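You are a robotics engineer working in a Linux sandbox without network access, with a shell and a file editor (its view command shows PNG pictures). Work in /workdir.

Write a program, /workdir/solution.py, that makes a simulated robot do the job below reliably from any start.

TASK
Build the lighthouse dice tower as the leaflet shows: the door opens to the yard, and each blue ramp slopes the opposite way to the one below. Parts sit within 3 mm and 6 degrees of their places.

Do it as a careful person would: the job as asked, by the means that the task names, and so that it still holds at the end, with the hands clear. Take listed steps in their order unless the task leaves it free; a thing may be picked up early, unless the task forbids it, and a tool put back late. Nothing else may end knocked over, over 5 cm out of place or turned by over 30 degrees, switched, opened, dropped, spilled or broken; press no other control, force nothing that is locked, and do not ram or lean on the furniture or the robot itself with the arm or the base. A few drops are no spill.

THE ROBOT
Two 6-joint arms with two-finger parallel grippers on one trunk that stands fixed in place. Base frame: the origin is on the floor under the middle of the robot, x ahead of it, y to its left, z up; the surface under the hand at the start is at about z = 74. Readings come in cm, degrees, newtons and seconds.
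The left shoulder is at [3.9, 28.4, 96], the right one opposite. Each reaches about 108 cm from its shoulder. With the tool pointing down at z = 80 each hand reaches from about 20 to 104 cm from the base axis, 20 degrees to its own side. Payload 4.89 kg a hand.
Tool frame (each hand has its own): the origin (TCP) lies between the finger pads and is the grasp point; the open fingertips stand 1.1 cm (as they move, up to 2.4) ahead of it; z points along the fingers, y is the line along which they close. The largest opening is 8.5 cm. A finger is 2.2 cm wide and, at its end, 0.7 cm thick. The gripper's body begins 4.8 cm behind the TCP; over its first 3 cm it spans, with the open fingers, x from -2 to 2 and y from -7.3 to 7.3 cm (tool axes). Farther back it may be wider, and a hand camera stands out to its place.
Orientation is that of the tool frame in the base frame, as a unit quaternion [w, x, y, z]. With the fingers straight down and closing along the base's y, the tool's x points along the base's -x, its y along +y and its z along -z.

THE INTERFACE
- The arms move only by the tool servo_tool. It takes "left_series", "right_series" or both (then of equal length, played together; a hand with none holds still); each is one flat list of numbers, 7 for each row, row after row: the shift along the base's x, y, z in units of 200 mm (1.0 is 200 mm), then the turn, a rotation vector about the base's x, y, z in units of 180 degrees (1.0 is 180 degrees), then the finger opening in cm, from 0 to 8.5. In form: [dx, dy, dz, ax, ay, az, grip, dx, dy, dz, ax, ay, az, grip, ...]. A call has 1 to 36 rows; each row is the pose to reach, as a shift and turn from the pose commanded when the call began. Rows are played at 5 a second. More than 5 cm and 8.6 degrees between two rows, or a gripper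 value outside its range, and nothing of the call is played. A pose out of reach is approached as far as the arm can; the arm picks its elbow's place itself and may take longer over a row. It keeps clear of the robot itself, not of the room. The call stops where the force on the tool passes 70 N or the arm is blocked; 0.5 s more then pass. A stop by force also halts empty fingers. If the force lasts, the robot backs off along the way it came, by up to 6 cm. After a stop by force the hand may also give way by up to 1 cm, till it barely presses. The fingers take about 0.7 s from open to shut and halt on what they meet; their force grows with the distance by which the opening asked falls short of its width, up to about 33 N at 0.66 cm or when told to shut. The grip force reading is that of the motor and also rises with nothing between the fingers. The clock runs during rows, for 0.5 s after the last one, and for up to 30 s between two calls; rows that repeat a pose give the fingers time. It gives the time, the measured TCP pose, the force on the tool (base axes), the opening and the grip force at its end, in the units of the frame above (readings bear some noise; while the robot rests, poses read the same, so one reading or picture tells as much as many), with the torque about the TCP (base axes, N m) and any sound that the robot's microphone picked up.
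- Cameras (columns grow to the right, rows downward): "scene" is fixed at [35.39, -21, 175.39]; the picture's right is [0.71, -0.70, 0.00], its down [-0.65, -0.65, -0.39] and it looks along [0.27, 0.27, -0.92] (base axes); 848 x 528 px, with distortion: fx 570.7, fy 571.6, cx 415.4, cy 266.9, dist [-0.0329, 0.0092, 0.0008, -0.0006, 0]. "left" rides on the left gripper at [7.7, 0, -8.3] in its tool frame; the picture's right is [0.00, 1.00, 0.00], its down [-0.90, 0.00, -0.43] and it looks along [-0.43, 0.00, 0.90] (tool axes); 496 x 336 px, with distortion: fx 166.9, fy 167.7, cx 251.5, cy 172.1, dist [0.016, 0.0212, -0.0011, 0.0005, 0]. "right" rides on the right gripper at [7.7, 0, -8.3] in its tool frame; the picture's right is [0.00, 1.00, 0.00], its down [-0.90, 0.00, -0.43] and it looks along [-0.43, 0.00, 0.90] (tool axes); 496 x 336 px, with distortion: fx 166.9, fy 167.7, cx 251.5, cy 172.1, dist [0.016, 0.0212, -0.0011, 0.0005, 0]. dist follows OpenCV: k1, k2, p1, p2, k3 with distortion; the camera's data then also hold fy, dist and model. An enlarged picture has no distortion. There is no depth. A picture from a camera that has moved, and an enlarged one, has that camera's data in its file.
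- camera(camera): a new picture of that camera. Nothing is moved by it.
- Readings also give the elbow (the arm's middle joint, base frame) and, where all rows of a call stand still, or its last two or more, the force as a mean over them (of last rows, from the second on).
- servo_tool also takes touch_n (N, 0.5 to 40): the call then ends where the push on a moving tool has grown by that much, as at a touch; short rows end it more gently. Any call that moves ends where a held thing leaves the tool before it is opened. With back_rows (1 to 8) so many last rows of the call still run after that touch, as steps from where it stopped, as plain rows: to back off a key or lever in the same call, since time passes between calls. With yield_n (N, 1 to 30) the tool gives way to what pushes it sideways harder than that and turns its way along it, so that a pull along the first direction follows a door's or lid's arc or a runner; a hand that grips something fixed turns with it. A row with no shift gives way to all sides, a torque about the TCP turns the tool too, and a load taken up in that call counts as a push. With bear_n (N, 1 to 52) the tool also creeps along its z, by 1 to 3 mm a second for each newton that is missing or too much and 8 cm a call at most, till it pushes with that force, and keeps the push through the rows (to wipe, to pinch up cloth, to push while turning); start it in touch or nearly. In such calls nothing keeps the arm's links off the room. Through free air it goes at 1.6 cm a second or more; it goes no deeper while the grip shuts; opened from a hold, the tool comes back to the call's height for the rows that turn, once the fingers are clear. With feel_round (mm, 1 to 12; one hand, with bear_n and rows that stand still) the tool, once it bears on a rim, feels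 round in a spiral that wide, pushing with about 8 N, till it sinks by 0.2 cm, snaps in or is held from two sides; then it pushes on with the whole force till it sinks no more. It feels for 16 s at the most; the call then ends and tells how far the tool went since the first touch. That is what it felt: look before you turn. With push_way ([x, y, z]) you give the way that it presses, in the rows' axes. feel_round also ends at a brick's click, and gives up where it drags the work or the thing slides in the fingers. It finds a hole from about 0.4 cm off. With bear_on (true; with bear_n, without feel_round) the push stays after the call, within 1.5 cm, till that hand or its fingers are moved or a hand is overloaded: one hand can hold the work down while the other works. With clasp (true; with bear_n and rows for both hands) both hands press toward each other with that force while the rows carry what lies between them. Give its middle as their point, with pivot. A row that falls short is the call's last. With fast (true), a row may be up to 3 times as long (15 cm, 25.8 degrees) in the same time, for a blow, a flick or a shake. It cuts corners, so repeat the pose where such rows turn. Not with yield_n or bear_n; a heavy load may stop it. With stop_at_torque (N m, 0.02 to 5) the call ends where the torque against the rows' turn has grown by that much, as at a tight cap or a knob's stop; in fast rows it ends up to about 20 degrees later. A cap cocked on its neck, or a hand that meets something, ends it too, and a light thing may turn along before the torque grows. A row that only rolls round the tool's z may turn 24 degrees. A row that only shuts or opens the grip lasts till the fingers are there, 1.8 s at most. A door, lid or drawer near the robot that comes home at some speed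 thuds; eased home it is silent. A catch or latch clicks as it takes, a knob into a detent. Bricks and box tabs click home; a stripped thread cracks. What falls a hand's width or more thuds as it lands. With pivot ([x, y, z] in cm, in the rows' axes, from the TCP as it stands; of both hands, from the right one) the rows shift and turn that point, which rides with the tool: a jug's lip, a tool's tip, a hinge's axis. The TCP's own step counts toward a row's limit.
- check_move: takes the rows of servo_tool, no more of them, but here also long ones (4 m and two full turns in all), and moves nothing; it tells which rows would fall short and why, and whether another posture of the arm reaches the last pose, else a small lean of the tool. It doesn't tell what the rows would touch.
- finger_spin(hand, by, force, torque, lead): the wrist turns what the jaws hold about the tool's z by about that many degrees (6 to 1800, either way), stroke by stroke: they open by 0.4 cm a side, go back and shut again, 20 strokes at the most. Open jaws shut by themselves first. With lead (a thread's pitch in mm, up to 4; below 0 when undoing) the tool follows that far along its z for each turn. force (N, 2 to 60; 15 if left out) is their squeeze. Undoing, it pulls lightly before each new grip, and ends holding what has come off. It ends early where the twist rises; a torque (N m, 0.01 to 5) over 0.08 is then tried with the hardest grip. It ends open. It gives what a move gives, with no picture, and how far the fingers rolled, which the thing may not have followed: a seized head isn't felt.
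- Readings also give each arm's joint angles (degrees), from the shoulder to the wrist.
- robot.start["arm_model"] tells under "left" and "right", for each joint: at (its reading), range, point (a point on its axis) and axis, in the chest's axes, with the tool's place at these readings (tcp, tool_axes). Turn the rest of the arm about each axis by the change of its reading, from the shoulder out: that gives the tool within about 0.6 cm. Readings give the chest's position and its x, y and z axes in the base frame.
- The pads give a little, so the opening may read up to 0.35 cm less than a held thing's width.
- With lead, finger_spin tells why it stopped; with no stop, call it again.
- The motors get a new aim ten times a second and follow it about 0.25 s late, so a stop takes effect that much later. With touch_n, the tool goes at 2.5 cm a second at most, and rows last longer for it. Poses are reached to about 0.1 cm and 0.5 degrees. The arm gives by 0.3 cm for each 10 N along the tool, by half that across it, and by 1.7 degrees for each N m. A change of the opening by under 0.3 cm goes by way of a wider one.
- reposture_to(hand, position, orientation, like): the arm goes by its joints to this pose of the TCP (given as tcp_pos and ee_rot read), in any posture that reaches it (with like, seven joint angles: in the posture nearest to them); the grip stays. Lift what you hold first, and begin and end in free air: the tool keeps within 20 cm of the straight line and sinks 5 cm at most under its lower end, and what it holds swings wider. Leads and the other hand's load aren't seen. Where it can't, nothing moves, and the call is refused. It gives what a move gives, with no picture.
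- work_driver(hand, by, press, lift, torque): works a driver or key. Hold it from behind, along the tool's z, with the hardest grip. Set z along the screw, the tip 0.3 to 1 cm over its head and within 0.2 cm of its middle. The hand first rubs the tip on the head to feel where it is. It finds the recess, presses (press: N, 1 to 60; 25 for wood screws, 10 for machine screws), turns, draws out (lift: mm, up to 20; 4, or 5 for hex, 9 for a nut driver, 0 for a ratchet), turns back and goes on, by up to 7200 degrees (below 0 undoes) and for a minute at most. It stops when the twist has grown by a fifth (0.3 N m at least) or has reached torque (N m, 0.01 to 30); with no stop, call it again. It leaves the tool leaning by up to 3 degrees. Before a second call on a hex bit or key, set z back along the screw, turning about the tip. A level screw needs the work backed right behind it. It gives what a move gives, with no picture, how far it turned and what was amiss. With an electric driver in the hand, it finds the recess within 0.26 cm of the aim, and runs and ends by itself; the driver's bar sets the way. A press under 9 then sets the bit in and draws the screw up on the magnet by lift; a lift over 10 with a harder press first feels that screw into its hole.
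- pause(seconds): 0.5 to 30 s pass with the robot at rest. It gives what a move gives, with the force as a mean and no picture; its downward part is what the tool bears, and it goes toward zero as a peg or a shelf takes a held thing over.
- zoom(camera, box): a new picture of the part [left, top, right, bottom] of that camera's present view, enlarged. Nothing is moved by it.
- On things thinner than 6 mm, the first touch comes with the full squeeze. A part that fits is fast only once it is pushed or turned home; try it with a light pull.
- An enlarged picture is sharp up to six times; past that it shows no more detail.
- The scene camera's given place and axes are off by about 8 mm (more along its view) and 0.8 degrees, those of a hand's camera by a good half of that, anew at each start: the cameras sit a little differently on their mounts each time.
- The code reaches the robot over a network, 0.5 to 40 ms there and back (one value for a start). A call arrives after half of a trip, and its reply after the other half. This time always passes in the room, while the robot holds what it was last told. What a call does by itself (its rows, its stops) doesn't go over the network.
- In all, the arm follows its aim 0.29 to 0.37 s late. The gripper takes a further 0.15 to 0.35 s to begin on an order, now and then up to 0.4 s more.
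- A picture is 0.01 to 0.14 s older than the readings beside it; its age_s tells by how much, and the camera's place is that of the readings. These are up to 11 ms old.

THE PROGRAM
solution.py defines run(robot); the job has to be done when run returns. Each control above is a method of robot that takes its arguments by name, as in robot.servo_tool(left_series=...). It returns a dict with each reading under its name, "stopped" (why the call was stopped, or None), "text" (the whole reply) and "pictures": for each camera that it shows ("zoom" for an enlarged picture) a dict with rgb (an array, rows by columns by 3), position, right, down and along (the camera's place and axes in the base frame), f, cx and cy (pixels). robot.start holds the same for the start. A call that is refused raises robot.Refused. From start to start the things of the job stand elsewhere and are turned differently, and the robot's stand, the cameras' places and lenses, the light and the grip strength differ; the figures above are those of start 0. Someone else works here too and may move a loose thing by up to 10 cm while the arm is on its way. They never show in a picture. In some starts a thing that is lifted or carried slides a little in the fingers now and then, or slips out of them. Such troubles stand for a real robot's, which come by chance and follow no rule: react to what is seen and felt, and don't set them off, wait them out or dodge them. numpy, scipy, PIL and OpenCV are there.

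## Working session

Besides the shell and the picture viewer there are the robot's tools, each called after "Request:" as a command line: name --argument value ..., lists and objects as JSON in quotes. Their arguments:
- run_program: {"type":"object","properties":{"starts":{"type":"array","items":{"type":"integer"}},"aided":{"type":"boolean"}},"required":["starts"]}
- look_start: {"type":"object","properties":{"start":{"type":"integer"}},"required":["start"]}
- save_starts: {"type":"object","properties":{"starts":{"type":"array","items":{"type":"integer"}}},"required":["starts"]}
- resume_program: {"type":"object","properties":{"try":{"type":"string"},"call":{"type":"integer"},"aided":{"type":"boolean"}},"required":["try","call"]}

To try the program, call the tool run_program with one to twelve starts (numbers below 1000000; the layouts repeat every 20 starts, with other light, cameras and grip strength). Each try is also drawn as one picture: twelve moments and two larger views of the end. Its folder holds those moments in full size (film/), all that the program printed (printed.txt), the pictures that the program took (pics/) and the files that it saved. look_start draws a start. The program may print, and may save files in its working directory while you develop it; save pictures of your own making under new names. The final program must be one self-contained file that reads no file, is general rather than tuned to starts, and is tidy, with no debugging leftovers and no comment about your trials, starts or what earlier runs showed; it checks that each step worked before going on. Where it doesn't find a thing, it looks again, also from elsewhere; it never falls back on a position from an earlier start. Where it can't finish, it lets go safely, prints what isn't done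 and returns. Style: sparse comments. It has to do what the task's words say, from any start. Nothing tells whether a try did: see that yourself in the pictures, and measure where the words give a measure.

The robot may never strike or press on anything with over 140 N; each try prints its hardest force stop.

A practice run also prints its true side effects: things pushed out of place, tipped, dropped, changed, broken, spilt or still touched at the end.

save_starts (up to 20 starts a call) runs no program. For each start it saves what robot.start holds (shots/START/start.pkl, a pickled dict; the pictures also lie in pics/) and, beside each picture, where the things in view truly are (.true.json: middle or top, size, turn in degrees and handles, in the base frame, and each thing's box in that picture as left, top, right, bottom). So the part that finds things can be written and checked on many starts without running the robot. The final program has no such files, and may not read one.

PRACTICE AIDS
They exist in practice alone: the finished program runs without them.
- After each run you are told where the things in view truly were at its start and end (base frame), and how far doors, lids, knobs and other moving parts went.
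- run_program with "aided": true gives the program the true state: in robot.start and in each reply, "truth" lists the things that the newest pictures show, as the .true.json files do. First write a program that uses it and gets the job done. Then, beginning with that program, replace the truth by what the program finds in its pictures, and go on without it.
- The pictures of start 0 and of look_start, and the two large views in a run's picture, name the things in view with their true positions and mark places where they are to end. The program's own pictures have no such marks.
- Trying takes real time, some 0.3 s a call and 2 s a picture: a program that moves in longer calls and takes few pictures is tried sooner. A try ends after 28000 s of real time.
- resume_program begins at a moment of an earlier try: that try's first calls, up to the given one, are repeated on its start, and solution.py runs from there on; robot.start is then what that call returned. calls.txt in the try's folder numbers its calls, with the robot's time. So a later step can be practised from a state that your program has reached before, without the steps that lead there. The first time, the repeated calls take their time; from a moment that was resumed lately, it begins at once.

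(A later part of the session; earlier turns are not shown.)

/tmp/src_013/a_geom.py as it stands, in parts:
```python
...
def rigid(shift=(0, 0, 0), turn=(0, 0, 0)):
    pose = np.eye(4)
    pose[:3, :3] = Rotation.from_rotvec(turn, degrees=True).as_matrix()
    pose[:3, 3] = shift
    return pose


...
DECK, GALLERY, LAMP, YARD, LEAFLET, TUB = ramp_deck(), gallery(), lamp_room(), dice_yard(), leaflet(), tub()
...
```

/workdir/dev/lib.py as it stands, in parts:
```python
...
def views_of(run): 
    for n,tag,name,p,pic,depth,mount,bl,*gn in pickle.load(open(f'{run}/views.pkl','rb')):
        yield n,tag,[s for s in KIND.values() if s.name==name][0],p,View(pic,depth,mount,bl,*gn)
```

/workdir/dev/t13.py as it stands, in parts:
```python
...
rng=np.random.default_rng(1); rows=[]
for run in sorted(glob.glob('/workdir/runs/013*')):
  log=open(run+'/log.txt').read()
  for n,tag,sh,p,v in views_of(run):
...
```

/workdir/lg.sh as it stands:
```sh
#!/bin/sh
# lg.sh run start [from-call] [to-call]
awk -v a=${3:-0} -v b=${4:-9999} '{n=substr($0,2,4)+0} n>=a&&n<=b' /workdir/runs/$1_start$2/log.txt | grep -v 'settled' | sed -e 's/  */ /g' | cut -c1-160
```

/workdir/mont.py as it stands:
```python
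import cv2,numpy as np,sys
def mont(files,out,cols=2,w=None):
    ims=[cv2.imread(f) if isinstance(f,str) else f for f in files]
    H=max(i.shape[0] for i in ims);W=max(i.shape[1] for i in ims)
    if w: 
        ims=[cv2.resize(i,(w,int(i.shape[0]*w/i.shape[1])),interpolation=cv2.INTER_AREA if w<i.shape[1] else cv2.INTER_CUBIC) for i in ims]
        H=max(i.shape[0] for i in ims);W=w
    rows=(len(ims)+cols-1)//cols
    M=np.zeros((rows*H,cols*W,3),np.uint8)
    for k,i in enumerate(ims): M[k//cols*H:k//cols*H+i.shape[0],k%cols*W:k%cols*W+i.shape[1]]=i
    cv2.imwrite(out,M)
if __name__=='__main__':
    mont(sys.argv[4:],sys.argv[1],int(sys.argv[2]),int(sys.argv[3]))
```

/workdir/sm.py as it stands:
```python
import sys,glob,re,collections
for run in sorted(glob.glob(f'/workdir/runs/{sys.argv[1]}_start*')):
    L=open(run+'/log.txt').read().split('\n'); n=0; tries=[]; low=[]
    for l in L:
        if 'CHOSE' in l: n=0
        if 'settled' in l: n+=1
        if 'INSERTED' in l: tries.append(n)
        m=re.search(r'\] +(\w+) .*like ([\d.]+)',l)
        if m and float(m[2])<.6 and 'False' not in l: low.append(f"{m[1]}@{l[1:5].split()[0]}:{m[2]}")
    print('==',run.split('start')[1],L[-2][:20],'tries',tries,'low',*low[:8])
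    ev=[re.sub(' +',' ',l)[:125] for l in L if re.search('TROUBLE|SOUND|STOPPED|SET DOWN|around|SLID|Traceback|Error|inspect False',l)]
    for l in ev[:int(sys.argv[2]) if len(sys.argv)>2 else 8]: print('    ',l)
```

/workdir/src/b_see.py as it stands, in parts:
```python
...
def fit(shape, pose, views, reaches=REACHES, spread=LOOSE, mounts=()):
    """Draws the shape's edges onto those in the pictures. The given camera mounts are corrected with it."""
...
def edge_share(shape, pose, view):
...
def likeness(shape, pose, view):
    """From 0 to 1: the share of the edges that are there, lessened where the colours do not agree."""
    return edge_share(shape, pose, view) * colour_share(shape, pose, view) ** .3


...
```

```bash
cd /workdir; python3 sm.py 014; ./lg.sh 014 139 0 230
```

```text
== 113 [257  444.4    73] E tries [1, 1, 1, 1, 2, 1, 1, 1, 1] low
== 115 [308  529.0    83] E tries [2, 1, 1, 1, 2, 2, 1, 1, 1] low
     [ 92 174.1 42] inhand SLID [0.054, 0.016, 1.141] [-0.08 0.02 -2.79] yaw -179.8 tilt 0.8 5.8 like 0.74 d=[ 0.09 0.01 -0.01] ya
     [165 298.5 57] TROUBLE in advance Trouble('the fingers did not close on the red storey')
     [171 309.9 61] around [61.01 31.07 76.84] None
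     [171 309.9 61] inspect False [61.02 31.07 74.84] yaw 3.8 tilt 0.2 like 0.02 
     [248 431.3 72] inhand SLID [-0.08, 0.084, 2.197] [ 0.07 0.08 -4.2 ] yaw -90.1 tilt 0.2 5.21 like 0.74 d=[ 0.03 0.08 -0.08] ya
== 116 [314  509.6    82] E tries [2, 1, 1, 1, 1, 2, 2, 1, 1] low
     [166 286.9 56] STOPPED stopped in row 8 (left hand): the held thing left the tool; the commanded pose is now the measured one
     [166 286.9 56] TROUBLE in play Trouble('the red storey slipped out')
     [173 295.6 58] around [63.64 19.48 76. ] None
     [187 318.2 61] inhand SLID [-0.078, -0.05, 2.028] [ 0.06 -0.05 -4.03] yaw -90.0 tilt 0.6 5.19 like 0.80 d=[ 0.06 -0.02 -0.05]
     [279 453.4 74] inhand SLID [-0.07, -0.098, 1.589] [ 0.07 -0.1 -2.89] yaw -90.2 tilt 0.3 6.01 like 0.76 d=[ 0.09 -0.12 -0.01] 
== 118 [271  453.6    77] E tries [1, 1, 2, 1, 1, 1, 1, 1, 1] low
     [ 88 158.2 41] inhand SLID [-0.211, -0.022, 1.115] [ 0.07 -0.02 -2.76] yaw -180.0 tilt 4.8 5.8 like 0.77 d=[ 0.01 -0.09 -0.02
== 120 [302  526.2    83] E tries [2, 1, 1, 1, 1, 1, 1, 1, 1] low
     [275 480.6 78] SET DOWN [41.48 -0.1 75.46] yaw 179.6 tilt 79.0
== 121 [284  478.5    79] E tries [2, 1, 1, 1, 1, 1, 1, 1, 1] low
     [154 277.5 58] inhand SLID [0.011, 0.025, 1.829] [ 0.02 0.03 -3.83] yaw -90.0 tilt 0.8 5.19 like 0.78 d=[ 0.03 0.04 -0.12] ya
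     [239 410.0 72] inhand SLID [0.052, 0.002, 1.793] [-0.04 0. -3.09] yaw -90.0 tilt 0.6 6.02 like 0.76 d=[ 0.05 0.02 -0.11] yaw 
== 122 [311  551.3    89] E tries [1, 1, 1, 1, 1, 1, 1, 1, 1] low
     [ 84 151.8 42] inhand SLID [-0.007, -0.073, 1.034] [ 0. -0.07 -2.68] yaw 90.0 tilt 0.2 5.83 like 0.79 d=[ 0. -0.1 0.01] yaw 9
     [135 235.0 53] inhand SLID [-0.011, -0.027, 1.004] [ 0.08 -0.03 -2.65] yaw 0.1 tilt 2.6 5.77 like 0.77 d=[ 0. -0.05 -0. ] yaw
     [233 399.4 72] STOPPED stopped in row 7 (right hand): the held thing left the tool; the commanded pose is now the measured on
     [233 399.4 72] TROUBLE in play Trouble('the black gallery slipped out')
     [240 413.6 75] around [68.41 5.69 76.01] None
     [249 438.5 77] STOPPED stopped in row 7 (right hand): the held thing left the tool; the commanded pose is now the measured on
     [249 438.5 77] TROUBLE in play Trouble('the black gallery slipped out')
     [256 452.7 80] around [68.34 5.56 76.01] None
== 123 [302  480.9    76] E tries [1, 1, 2, 2, 3, 1, 1, 1, 1] low
== 125 [295  504.1    80] E tries [2, 1, 1, 1, 1, 1, 1, 1, 1] low
     [222 381.8 65] STOPPED stopped in row 9 (left hand): the held thing left the tool; the commanded pose is now the measured one
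     [222 381.8 65] TROUBLE in play Trouble('the white storey slipped out')
     [229 391.1 66] around [59.25 5.58 76. ] None
== 134 [271  479.3    78] E tries [1, 1, 1, 1, 1, 1, 1, 1, 1] low
== 139 [349  585.8   101] E tries [1, 3, 2, 1, 2, 1, 1, 2, 1] low
     [131 221.9 44] STOPPED stopped in row 8 (left hand): the held thing left the tool; the commanded pose is now the measured one
     [131 221.9 44] TROUBLE in play Trouble('the white storey slipped out')
     [138 230.1 47] around [59.82 2.49 75.9 ] None
     [178 297.9 58] STOPPED stopped in row 7 (right hand): the held thing left the tool; the commanded pose is now the measured on
     [178 297.9 58] SOUND heard: thud
     [178 297.9 58] TROUBLE in play Trouble('the ramp deck slipped out')
     [187 316.5 64] around [77.17 -6.45 75.9 ] None
== 157 [274  495.9    85] E tries [1, 1, 1, 1, 1, 1, 1, 1, 1] low
     [214 382.3 73] TROUBLE in sight_tower Trouble('no clear way for the left arm')
     [219 400.5 74] SET DOWN [46.03 -0. 73.88] yaw 180.0 tilt 0.1
[ 43 60.0 10] calibrated [66.81 7.55 73.9 ] yaw -90.0 tilt 0.0 [(array([-0.27, -0.45, -0.47]), array([ 0.38, -0.42, 0.07])), (array([0.1 , 0.01, 1.81]), array([
[ 43 60.0 12] tubs ['[74.62 52.06 74.56] yaw 0.3 tilt 0.0', '[ 74.5 -48.08 74.28] yaw -0.0 tilt 0.0']
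[ 43 60.0 28] stock red storey [47.82 17.75 73.94] yaw 38.4 tilt 0.6
[ 43 60.0 28] stock white storey [51.12 -1.36 73.92] yaw 68.9 tilt 0.3
[ 43 60.0 28] stock green door storey [ 49.93 -17.41 73.93] yaw 100.3 tilt 0.6
[ 43 60.0 28] stock white storey [60.09 32.58 74.81] yaw 23.8 tilt 0.9
[ 43 60.0 28] stock lamp room [ 72.39 -32.08 74.93] yaw 8.3 tilt 0.7
[ 43 60.0 28] stock ramp deck [78.42 2.03 73.93] yaw -60.4 tilt 0.8
[ 43 60.0 28] stock ramp deck [78.7 -9.86 74.55] yaw 147.6 tilt 12.5
[ 43 60.0 28] stock ramp deck [ 54.02 -27.95 74.05] yaw -64.5 tilt 3.4
[ 43 60.0 28] stock black gallery [67.05 22.35 75.05] yaw 28.1 tilt 0.7
[ 49 93.0 29] door [ 49.91 -17.33 73.86] yaw -79.5 tilt 0.1 0.62 like 0.86 d=[ 0.01 0.17 -0.14] yaw -79.0 tilt 0
[ 49 93.0 31] CHOSE green door storey [ 49.91 -17.33 73.86] yaw -79.5 tilt 0.1 right (90, 0) False
[ 51 99.0 32] inspect True [ 49.92 -17.33 73.91] yaw -79.3 tilt 0.7 like 0.77 d=[ 0.02 0.15 -0.09] yaw -79.0 tilt 0
[ 57 110.4 32] inhand [-0.163, 0.054, 1.919] [ 0.17 0.04 -4.42] yaw -90.2 tilt 0.5 5.21 like 0.79 d=[ 0.12 0.1 -0.19] yaw -79.0 tilt 0
[ 59 114.7 33] tower [66.83 7.58 73.9 ] yaw -90.0 tilt 0.0 moved [ 0.01 0.03 -0. ] like 0.71 d=[ 0.02 0.08 -0.05] yaw -90.0 tilt 0
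[ 60 114.7 33] inhand [-0.149, 0.083, 1.901] [ 0.16 0.07 -4.4 ] yaw -90.3 tilt 0.4 5.21 like 0.77 d=[ 0.08 0.09 -0.2 ] yaw -90.0 tilt 0
[ 63 119.1 33] inhand [-0.168, 0.05, 1.887] [ 0.16 0.03 -4.39] yaw -90.1 tilt 0.6 5.21 like 0.74 d=[ 0.06 0.06 -0.12] yaw -90.0 tilt 0
[ 71 128.9 33] touch at [66.64 7.52 79.66] short 0.32 [0.5, -0.7, 0.6]
[ 71 128.9 33] INSERTED [ 0. 0.03 -0.02] q [ 29.2 50.4 69.2 120.2 89.5 29.4]
[ 76 136.9 34] door [66.75 7.67 75.29] yaw -90.3 tilt 0.5 0.41 like 0.84 d=[ 0.05 0.15 -0.11] yaw -90.0 tilt 0
[ 76 136.9 34] confirm True levels 1 [66.75 7.67 75.29] yaw -90.3 tilt 0.5 False
[ 76 136.9 36] CHOSE ramp deck [78.42 2.03 73.93] yaw -60.4 tilt 0.8 left (270, 0) False
[ 79 147.9 37] inspect True [78.41 2.03 73.94] yaw -60.8 tilt 0.9 like 0.82 d=[ 0.04 0.04 -0.01] yaw -61.0 tilt 0
[ 85 158.7 38] inhand [-0.027, -0.037, 0.476] [ 0.01 -0.04 -2.13] yaw 90.0 tilt 0.6 5.81 like 0.72 d=[ 0.02 0.03 -0.14] yaw -61.0 tilt 0
[ 88 165.9 38] tower [66.8 7.52 75.26] yaw -90.5 tilt 0.0 moved [ 0.05 -0.15 -0.04] like 0.79 d=[ 0.1 0.02 -0.14] yaw -90.0 tilt 0
[ 89 165.9 39] inhand [-0.133, 0.015, 0.511] [ 0.1 0.02 -2.16] yaw 90.2 tilt 1.2 5.81 like 0.72 d=[ 0.08 0.03 -0.11] yaw 90.0 tilt 0
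[ 92 169.5 39] inhand [-0.099, 0.055, 0.515] [ 0.07 0.06 -2.16] yaw 90.1 tilt 0.9 5.81 like 0.79 d=[ 0.08 0.04 -0.11] yaw 90.0 tilt 1
[100 178.8 39] touch at [66.87 7.33 82.41] short 0.89 [-0.6, -0.1, 0.8]
[102 180.2 39] inhand [-0.139, 0.014, 0.479] [ 0.11 0.02 -2.13] yaw 90.1 tilt 1.0 5.81 like 0.79 d=[ 0.03 -0.03 -0.17] yaw 89.0 tilt 0
[108 187.6 39] touch at [66.58 7.58 82.29] short 0.83 [0.1, -0.3, -0.5]
[112 192.4 40] tower [66.79 7.55 75.25] yaw -90.3 tilt 0.0 moved [-0.01 0.03 -0.01] like 0.75 d=[ 0.09 0.05 -0.15] yaw -90.0 tilt 0
[113 192.4 40] inhand [-0.129, 0.031, 0.478] [ 0.1 0.03 -2.13] yaw 90.1 tilt 1.1 5.81 like 0.74 d=[ 0.07 0.01 -0.13] yaw 90.0 tilt 0
[116 195.8 41] inhand [-0.118, 0.032, 0.503] [ 0.09 0.03 -2.15] yaw 90.0 tilt 1.0 5.81 like 0.80 d=[ 0.07 0.06 -0.11] yaw 90.0 tilt 0
[119 200.6 41] touch at [66.69 7.52 81.91] short 0.41 [0.1, 0.5, -0.3]
[119 200.6 41] INSERTED [0.02 0.01 0.01] q [ 18.7 38.8 87.4 126.9 90.5 18.4]
[122 204.4 41] confirm True levels 2 [66.81 7.56 79.74] yaw 89.7 tilt 0.2 like 0.81 d=[ 0.11 0.06 -0.11] yaw 90.0 tilt 0
[122 204.4 43] CHOSE white storey [51.12 -1.36 73.92] yaw 68.9 tilt 0.3 left (270, 0) False
[124 208.8 44] inspect True [51.2 -1.44 73.84] yaw 68.8 tilt 0.5 like 0.83 d=[ 0.09 0.06 -0.16] yaw -21.0 tilt 0
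[130 219.2 44] inhand [-0.07, 0.077, 1.514] [ 0.09 0.07 -3.51] yaw 90.2 tilt 0.5 5.2 like 0.78 d=[ 0.08 0.05 -0.12] yaw -21.0 tilt 0
[131 221.9 44] STOPPED stopped in row 8 (left hand): the held thing left the tool; the commanded pose is now the measured one
[131 221.9 44] TROUBLE in play Trouble('the white storey slipped out')
[134 226.0 45] confirm False levels 2 [66.81 7.56 81.05] yaw -90.3 tilt 0.0 like 0.14 d=[0.11 0.06 1.55] yaw 90.0 tilt 0
[136 227.6 46] confirm True levels 2 [66.82 7.56 79.78] yaw 89.7 tilt 0.8 like 0.81 d=[ 0.09 0.06 -0.07] yaw 90.0 tilt 0
[138 230.1 47] stock white storey [56.51 0.43 73.91] yaw 81.4 tilt 0.1
[138 230.1 47] around [59.82 2.49 75.9 ] None
[138 230.1 47] REVIEWED 2 [66.83 7.58 73.9 ] yaw -90.0 tilt 0.0
[138 230.1 48] CHOSE white storey [56.51 0.43 73.91] yaw 81.4 tilt 0.1 left (270, 0) False
[140 234.4 49] inspect True [56.55 0.45 73.87] yaw 81.4 tilt 0.5 like 0.81 d=[ 0.03 0.05 -0.13] yaw -9.0 tilt 0
[146 244.9 49] inhand [-0.011, 0.054, 1.3] [-0. 0.06 -3.3 ] yaw 89.9 tilt 0.5 5.2 like 0.73 d=[ 0.06 0.06 -0.1 ] yaw -9.0 tilt 0
[148 248.2 50] tower [66.76 7.56 79.79] yaw 89.5 tilt 0.0 moved [-0.05 -0.01 0.04] like 0.74 d=[ 0.06 0.06 -0.06] yaw 90.0 tilt 0
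[149 248.2 50] inhand [-0.001, 0.043, 1.319] [-0. 0.04 -3.32] yaw -90.1 tilt 0.2 5.2 like 0.71 d=[ 0.09 0.01 -0.12] yaw 0.0 tilt 0
[152 252.6 50] inhand [-0.019, 0.045, 1.327] [-0. 0.04 -3.33] yaw -90.0 tilt 0.5 5.2 like 0.73 d=[ 0.06 0.07 -0.19] yaw 0.0 tilt 0
[155 256.8 51] touch at [66.86 7.47 84.73] short 0.72 [-0.1, 0.7, 0.6]
[157 258.2 51] inhand [-0.03, 0.055, 1.321] [ 0.01 0.05 -3.32] yaw -90.0 tilt 0.6 5.2 like 0.72 d=[ 0.11 0.04 -0.22] yaw 0.0 tilt 0
[165 268.3 51] touch at [66.72 7.53 84.37] short 0.34 [0.6, 0.5, 1.4]
[165 268.3 51] INSERTED [-0.01 0.02 -0.04] q [ 18.5 37. 86.3 123.6 89.9 18.1]
[168 272.2 51] confirm True levels 3 [66.73 7.57 81.05] yaw -90.3 tilt 0.4 like 0.79 d=[ 0.04 0.07 -0.15] yaw 0.0 tilt 0
[168 272.2 54] CHOSE ramp deck [78.7 -9.86 74.55] yaw 147.6 tilt 12.5 right (180, 0) False
[171 282.0 57] inspect True [78.67 -9.83 74.56] yaw 147.9 tilt 13.4 like 0.79 d=[ 0.05 0.05 -0.04] yaw 148.0 tilt 13
[177 295.3 58] inhand [-0.031, 0.076, 0.59] [-0.04 0.14 -2.24] yaw 179.6 tilt 3.4 5.84 like 0.73 d=[ 0.06 0.03 -0.11] yaw 148.0 tilt 10
[178 297.9 58] STOPPED stopped in row 7 (right hand): the held thing left the tool; the commanded pose is now the measured one
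[178 297.9 58] SOUND heard: thud
[178 297.9 58] TROUBLE in play Trouble('the ramp deck slipped out')
[182 307.6 59] confirm False levels 3 [66.73 7.57 84.59] yaw -90.3 tilt 0.0 like 0.14 
[184 309.4 59] confirm True levels 3 [66.74 7.55 81.04] yaw -90.2 tilt 0.3 like 0.77 d=[ 0.05 0.04 -0.16] yaw 0.0 tilt 0
[187 316.5 64] stock ramp deck [82.32 -3.78 74.7 ] yaw 119.5 tilt 20.5
[187 316.5 64] around [77.17 -6.45 75.9 ] None
[187 316.5 64] REVIEWED 3 [66.83 7.58 73.9 ] yaw -90.0 tilt 0.0
[187 316.5 66] CHOSE ramp deck [82.32 -3.78 74.7 ] yaw 119.5 tilt 20.5 right (180, 15) False
[189 326.4 70] inspect True [82.4 -3.79 74.61] yaw 119.2 tilt 20.9 like 0.75 d=[-0.18 0.53 1.25] yaw 119.0 tilt 159
[195 340.6 74] inhand [0.22, 0.042, 0.984] [ 0.22 0.06 -2.58] yaw 179.9 tilt 15.4 5.8 like 0.64 d=[-0.2 0.55 1.27] yaw 119.0 tilt 159
[198 352.0 74] tower [66.7 7.58 81.08] yaw -90.3 tilt 0.0 moved [-0.04 0.02 -0.01] like 0.81 d=[-0. 0.08 -0.12] yaw 0.0 tilt 0
[199 352.0 78] inhand [0.074, -0.041, 0.958] [ 0.38 -0.02 -2.55] yaw -179.8 tilt 15.9 5.8 like 0.62 d=[0.06 0.05 1.33] yaw -90.0 tilt 180
[202 358.8 78] inhand [0.052, -0.014, 0.974] [ 0.39 0. -2.56] yaw -179.9 tilt 15.5 5.8 like 0.69 d=[0.06 0.05 1.4 ] yaw -90.0 tilt 179
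[209 368.0 78] touch at [66.64 7.93 87.14] short 0.47 [-0.3, 0.8, 0.5]
[209 368.0 78] INSERTED [-0.04 0.04 -0.01] q [ 33.7 52.6 52. 96.2 103.2 -55.1]
[212 372.1 79] confirm True levels 4 [66.67 7.63 84.52] yaw -89.9 tilt 0.5 like 0.63 d=[0.06 0.12 1.37] yaw -90.0 tilt 180
[212 372.1 80] CHOSE red storey [47.82 17.75 73.94] yaw 38.4 tilt 0.6 right (0, 0) False
[214 376.7 81] inspect True [47.79 17.8 73.86] yaw 38.5 tilt 0.6 like 0.74 d=[ 0.01 0.09 -0.14] yaw -142.0 tilt 0
[220 387.4 81] inhand [0.007, 0.033, 1.331] [ 0.03 0. -3.33] yaw 0.1 tilt 1.4 5.2 like 0.77 d=[ 0.1 0.13 -0.1 ] yaw -142.0 tilt 0
[222 391.8 82] tower [66.67 7.65 84.56] yaw -90.5 tilt 0.0 moved [ 0.01 0.02 -0.02] like 0.68 d=[0.07 0.15 1.41] yaw -90.0 tilt 180
[223 391.8 82] inhand [0.029, 0.115, 1.358] [-0. 0.09 -3.36] yaw -90.1 tilt 1.1 5.2 like 0.77 d=[ 0.04 0.11 -0.17] yaw -180.0 tilt 1
[226 395.7 82] inhand [0.037, 0.07, 1.363] [-0.03 0.03 -3.36] yaw -90.1 tilt 1.2 5.2 like 0.77 d=[ 0.06 0.05 -0.18] yaw 180.0 tilt 1
```

```bash
cd /workdir && R=runs/014_start139; python3 mont.py /tmp/m.png 3 520 $R/o187_around.jpg $R/o189_inspect.jpg $R/o195_hand.jpg $R/o202_hand.jpg $R/o212_confirm.jpg $R/o222_tower.jpg; ./lg.sh 014 115 150 195; echo; ./lg.sh 014 157 200 235
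```

```text
[153 272.8 54] touch at [61.74 7.53 86.77] short 0.51 [1.1, 0.4, 0.4]
[153 272.8 54] INSERTED [ 0.01 -0.03 0.01] q [ 31.4 40.9 75.2 117. 90.3 32. ]
[156 276.8 54] confirm True levels 4 [61.77 7.61 84.62] yaw -90.5 tilt 0.4 like 0.82 d=[-0.04 0.1 -0.03] yaw -91.0 tilt 0
[156 276.8 56] CHOSE red storey [61.05 31.05 74.73] yaw 4.1 tilt 0.5 left (0, 0) False
[159 285.3 57] inspect True [61.02 31.07 74.84] yaw 3.8 tilt 0.2 like 0.79 d=[ 0.01 0.07 -0.06] yaw 94.0 tilt 0
[165 298.5 57] TROUBLE in advance Trouble('the fingers did not close on the red storey')
[167 300.7 57] confirm True levels 4 [61.8 7.63 84.64] yaw -90.4 tilt 0.2 like 0.82 d=[-0. 0.12 -0.01] yaw -91.0 tilt 0
[167 300.7 57] REVIEWED 4 [61.85 7.54 73.9 ] yaw -89.9 tilt 0.0
[167 300.7 59] CHOSE red storey [61.02 31.07 74.84] yaw 3.8 tilt 0.2 left (270, 0) False
[171 309.9 61] stock red storey [60.32 23.5 74.7 ] yaw -5.0 tilt 0.2
[171 309.9 61] around [61.01 31.07 76.84] None
[171 309.9 61] inspect False [61.02 31.07 74.84] yaw 3.8 tilt 0.2 like 0.02 
[171 309.9 62] CHOSE red storey [60.32 23.5 74.7 ] yaw -5.0 tilt 0.2 left (0, 0) False
[173 314.0 63] inspect True [60.32 23.58 74.83] yaw -5.4 tilt 0.2 like 0.78 d=[ 0.01 0.08 -0.07] yaw 85.0 tilt 0
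[179 324.7 63] inhand [-0.117, 0.028, 1.649] [ 0.13 0.01 -3.65] yaw -0.1 tilt 0.6 5.2 like 0.80 d=[ 0.06 0.06 -0.15] yaw 84.0 tilt 0
[181 328.3 64] tower [61.79 7.58 84.67] yaw -90.7 tilt 0.0 moved [-0.01 -0.04 0.08] like 0.76 d=[-0.01 0.08 0.02] yaw -91.0 tilt 0
[182 328.3 64] inhand [-0.088, 0.046, 1.617] [ 0.1 0.03 -3.62] yaw -90.0 tilt 0.5 5.2 like 0.81 d=[ 0.11 0.06 -0.15] yaw 89.0 tilt 0
[185 332.5 64] inhand [-0.127, 0.099, 1.631] [ 0.13 0.09 -3.63] yaw -90.0 tilt 0.2 5.2 like 0.82 d=[ 0.07 0.13 -0.16] yaw 89.0 tilt 0
[193 342.4 64] touch at [61.7 7.47 89.91] short 0.71 [0.2, -0.1, 0.5]
[195 343.9 64] inhand [-0.102, 0.091, 1.619] [ 0.1 0.07 -3.62] yaw -90.3 tilt 0.6 5.2 like 0.83 d=[ 0.07 0.05 -0.12] yaw 89.0 tilt 0

[202 352.1 63] confirm True levels 7 [71.84 2.67 90.7 ] yaw -89.4 tilt 0.3 like 0.77 d=[-0.06 0.06 -0.1 ] yaw 1.0 tilt 0
[202 352.1 65] CHOSE black gallery [82.18 8.97 74.58] yaw 10.7 tilt 13.7 left (180, 0) False
[206 364.1 67] inspect True [82.07 8.85 74.62] yaw 11.9 tilt 14.4 like 0.69 d=[ 0.03 -0.03 -0.02] yaw -170.0 tilt 15
[206 364.1 68] CHOSE black gallery [82.07 8.85 74.62] yaw 11.9 tilt 14.4 left (270, -15) False
[208 370.8 70] inspect True [82.18 8.97 74.48] yaw 10.9 tilt 14.7 like 0.78 d=[-0.02 0.04 -0.16] yaw -170.0 tilt 15
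[214 382.3 70] inhand [0.032, 0.022, 1.224] [-0.38 0.01 -2.48] yaw 89.9 tilt 15.3 6.01 like 0.74 d=[-0.01 0.04 -0.09] yaw -169.0 tilt 15
[214 382.3 73] TROUBLE in sight_tower Trouble('no clear way for the left arm')
[217 396.7 74] touch at [46. 0.29 76.37] short 1.19 [-0.2, -0.6, 0.4]
[219 400.5 74] SET DOWN [46.03 -0. 73.88] yaw 180.0 tilt 0.1
[222 408.1 75] confirm False levels 7 [71.84 2.67 94.23] yaw -89.4 tilt 0.0 like 0.11 
[224 409.6 75] confirm True levels 7 [71.83 2.67 90.71] yaw -89.4 tilt 0.4 like 0.77 d=[-0.08 0.06 -0.09] yaw 1.0 tilt 0
[224 409.6 75] REVIEWED 7 [71.77 2.58 73.98] yaw -90.0 tilt 0.0
[224 409.6 76] CHOSE black gallery [46.03 -0. 73.88] yaw 180.0 tilt 0.1 left (180, 0) False
[227 418.4 77] inspect True [45.95 0.07 74.03] yaw -179.9 tilt 0.3 like 0.77 d=[-0.05 0.08 0.03] yaw -180.0 tilt 0
[233 428.9 78] inhand [-0.057, 0.113, 1.038] [ 0.06 0.13 -2.34] yaw -180.0 tilt 0.6 6.06 like 0.77 d=[-0.07 0.14 -0.09] yaw 180.0 tilt 0
[235 434.1 78] tower [71.82 2.67 90.71] yaw -89.3 tilt 0.0 moved [-0.01 0. -0.01] like 0.73 d=[-0.08 0.07 -0.09] yaw 1.0 tilt 0
```

View /tmp/m.png

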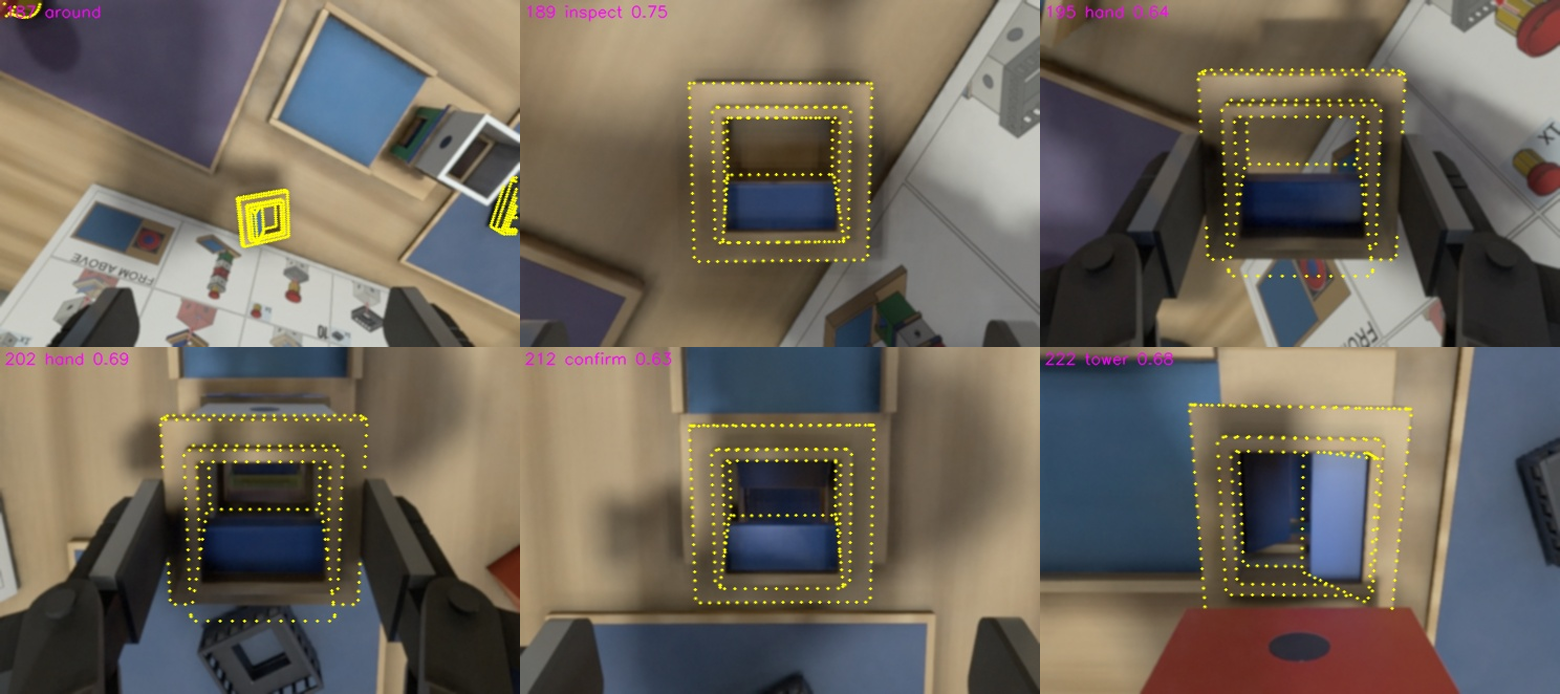

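```bash
cd /workdir/dev && export OMP_NUM_THREADS=1 OPENBLAS_NUM_THREADS=1 && cat > t17.py <<'E'
from lib import *
import re
np.set_printoptions(suppress=True,precision=2)
from collections import defaultdict
rows=defaultdict(list)
OVER=rigid((0,0,1.8),(180,0,0))
for run in sorted(glob.glob('/workdir/runs/014*'))+sorted(glob.glob('/workdir/runs/013*')):
  log=open(run+'/log.txt').read()
  for n,tag,sh,p,v in views_of(run):
    if sh is not DECK or likeness(sh,p,v)<.5: continue
    a=fit(sh,p,[v],(.15,.1,.07)); b=fit(sh,p@OVER,[v],(.15,.1,.07))
    r=[likeness(sh,a,v),likeness(sh,b,v),edge_share(sh,a,v)-edge_share(sh,b,v)]
    flipped=run.endswith('139') and 187<=n<=222
    if flipped or r[0]-r[1]<.04: print(run[-3:],n,tag,'FLIPPED' if flipped else '',np.array(r),round(r[0]-r[1],3))
    if not flipped: rows[tag].append(r[0]-r[1])
for k,r in rows.items(): print(k,len(r),np.percentile(r,[0,10,50,90]))
E
time python3 t17.py
```

```text
113 122 hand  [0.66 0.64 0.06] 0.025
115 142 hand  [0.72 0.68 0.07] 0.037
115 211 hand  [0.78 0.75 0.04] 0.035
115 235 confirm  [0.81 0.77 0.04] 0.039
116 205 inspect  [0.84 0.82 0.03] 0.025
118 116 tower  [0.71 0.69 0.06] 0.02
118 209 confirm  [0.84 0.8  0.04] 0.034
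120 91 hand  [0.78 0.75 0.03] 0.032
120 109 confirm  [0.83 0.8  0.03] 0.032
120 213 confirm  [0.84 0.81 0.04] 0.036
122 125 inspect  [0.83 0.81 0.04] 0.019
122 152 confirm  [0.8  0.81 0.03] -0.013
123 160 confirm  [0.83 0.8  0.03] 0.028
125 85 inspect  [0.8  0.76 0.04] 0.036
125 108 confirm  [0.78 0.8  0.01] -0.016
139 189 inspect FLIPPED [0.75 0.76 0.  ] -0.009
139 195 hand FLIPPED [ 0.64  0.77 -0.07] -0.132
139 199 hand FLIPPED [ 0.62  0.75 -0.06] -0.131
139 202 hand FLIPPED [ 0.69  0.77 -0.04] -0.087
139 212 confirm FLIPPED [ 0.63  0.74 -0.04] -0.112
139 222 tower FLIPPED [ 0.68  0.78 -0.06] -0.097
139 255 hand  [0.76 0.74 0.02] 0.022
139 273 confirm  [0.83 0.81 0.02] 0.022
157 115 inspect  [0.78 0.77 0.01] 0.012
157 136 confirm  [0.76 0.73 0.03] 0.029
157 158 inspect  [0.78 0.74 0.04] 0.034
157 181 confirm  [0.8  0.79 0.02] 0.014
104 101 tower  [0.7  0.67 0.05] 0.035
104 163 inspect  [0.8  0.8  0.05] 0.0
104 187 confirm  [0.82 0.78 0.04] 0.037
109 75 inspect  [0.83 0.79 0.04] 0.037
109 92 confirm  [0.82 0.79 0.04] 0.038
110 77 inspect  [0.83 0.81 0.03] 0.027
110 100 confirm  [0.83 0.8  0.03] 0.03
111 156 hand  [0.68 0.64 0.08] 0.037
112 166 inspect  [0.85 0.81 0.04] 0.035
112 184 confirm  [0.82 0.8  0.04] 0.024
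inspect 61 [0.   0.04 0.09 0.17]
hand 195 [0.02 0.06 0.1  0.32]
confirm 64 [-0.02  0.03  0.1   0.23]
tower 66 [0.02 0.05 0.08 0.09]
real	0m34.368s
user	0m31.831s
sys	0m1.120s
```

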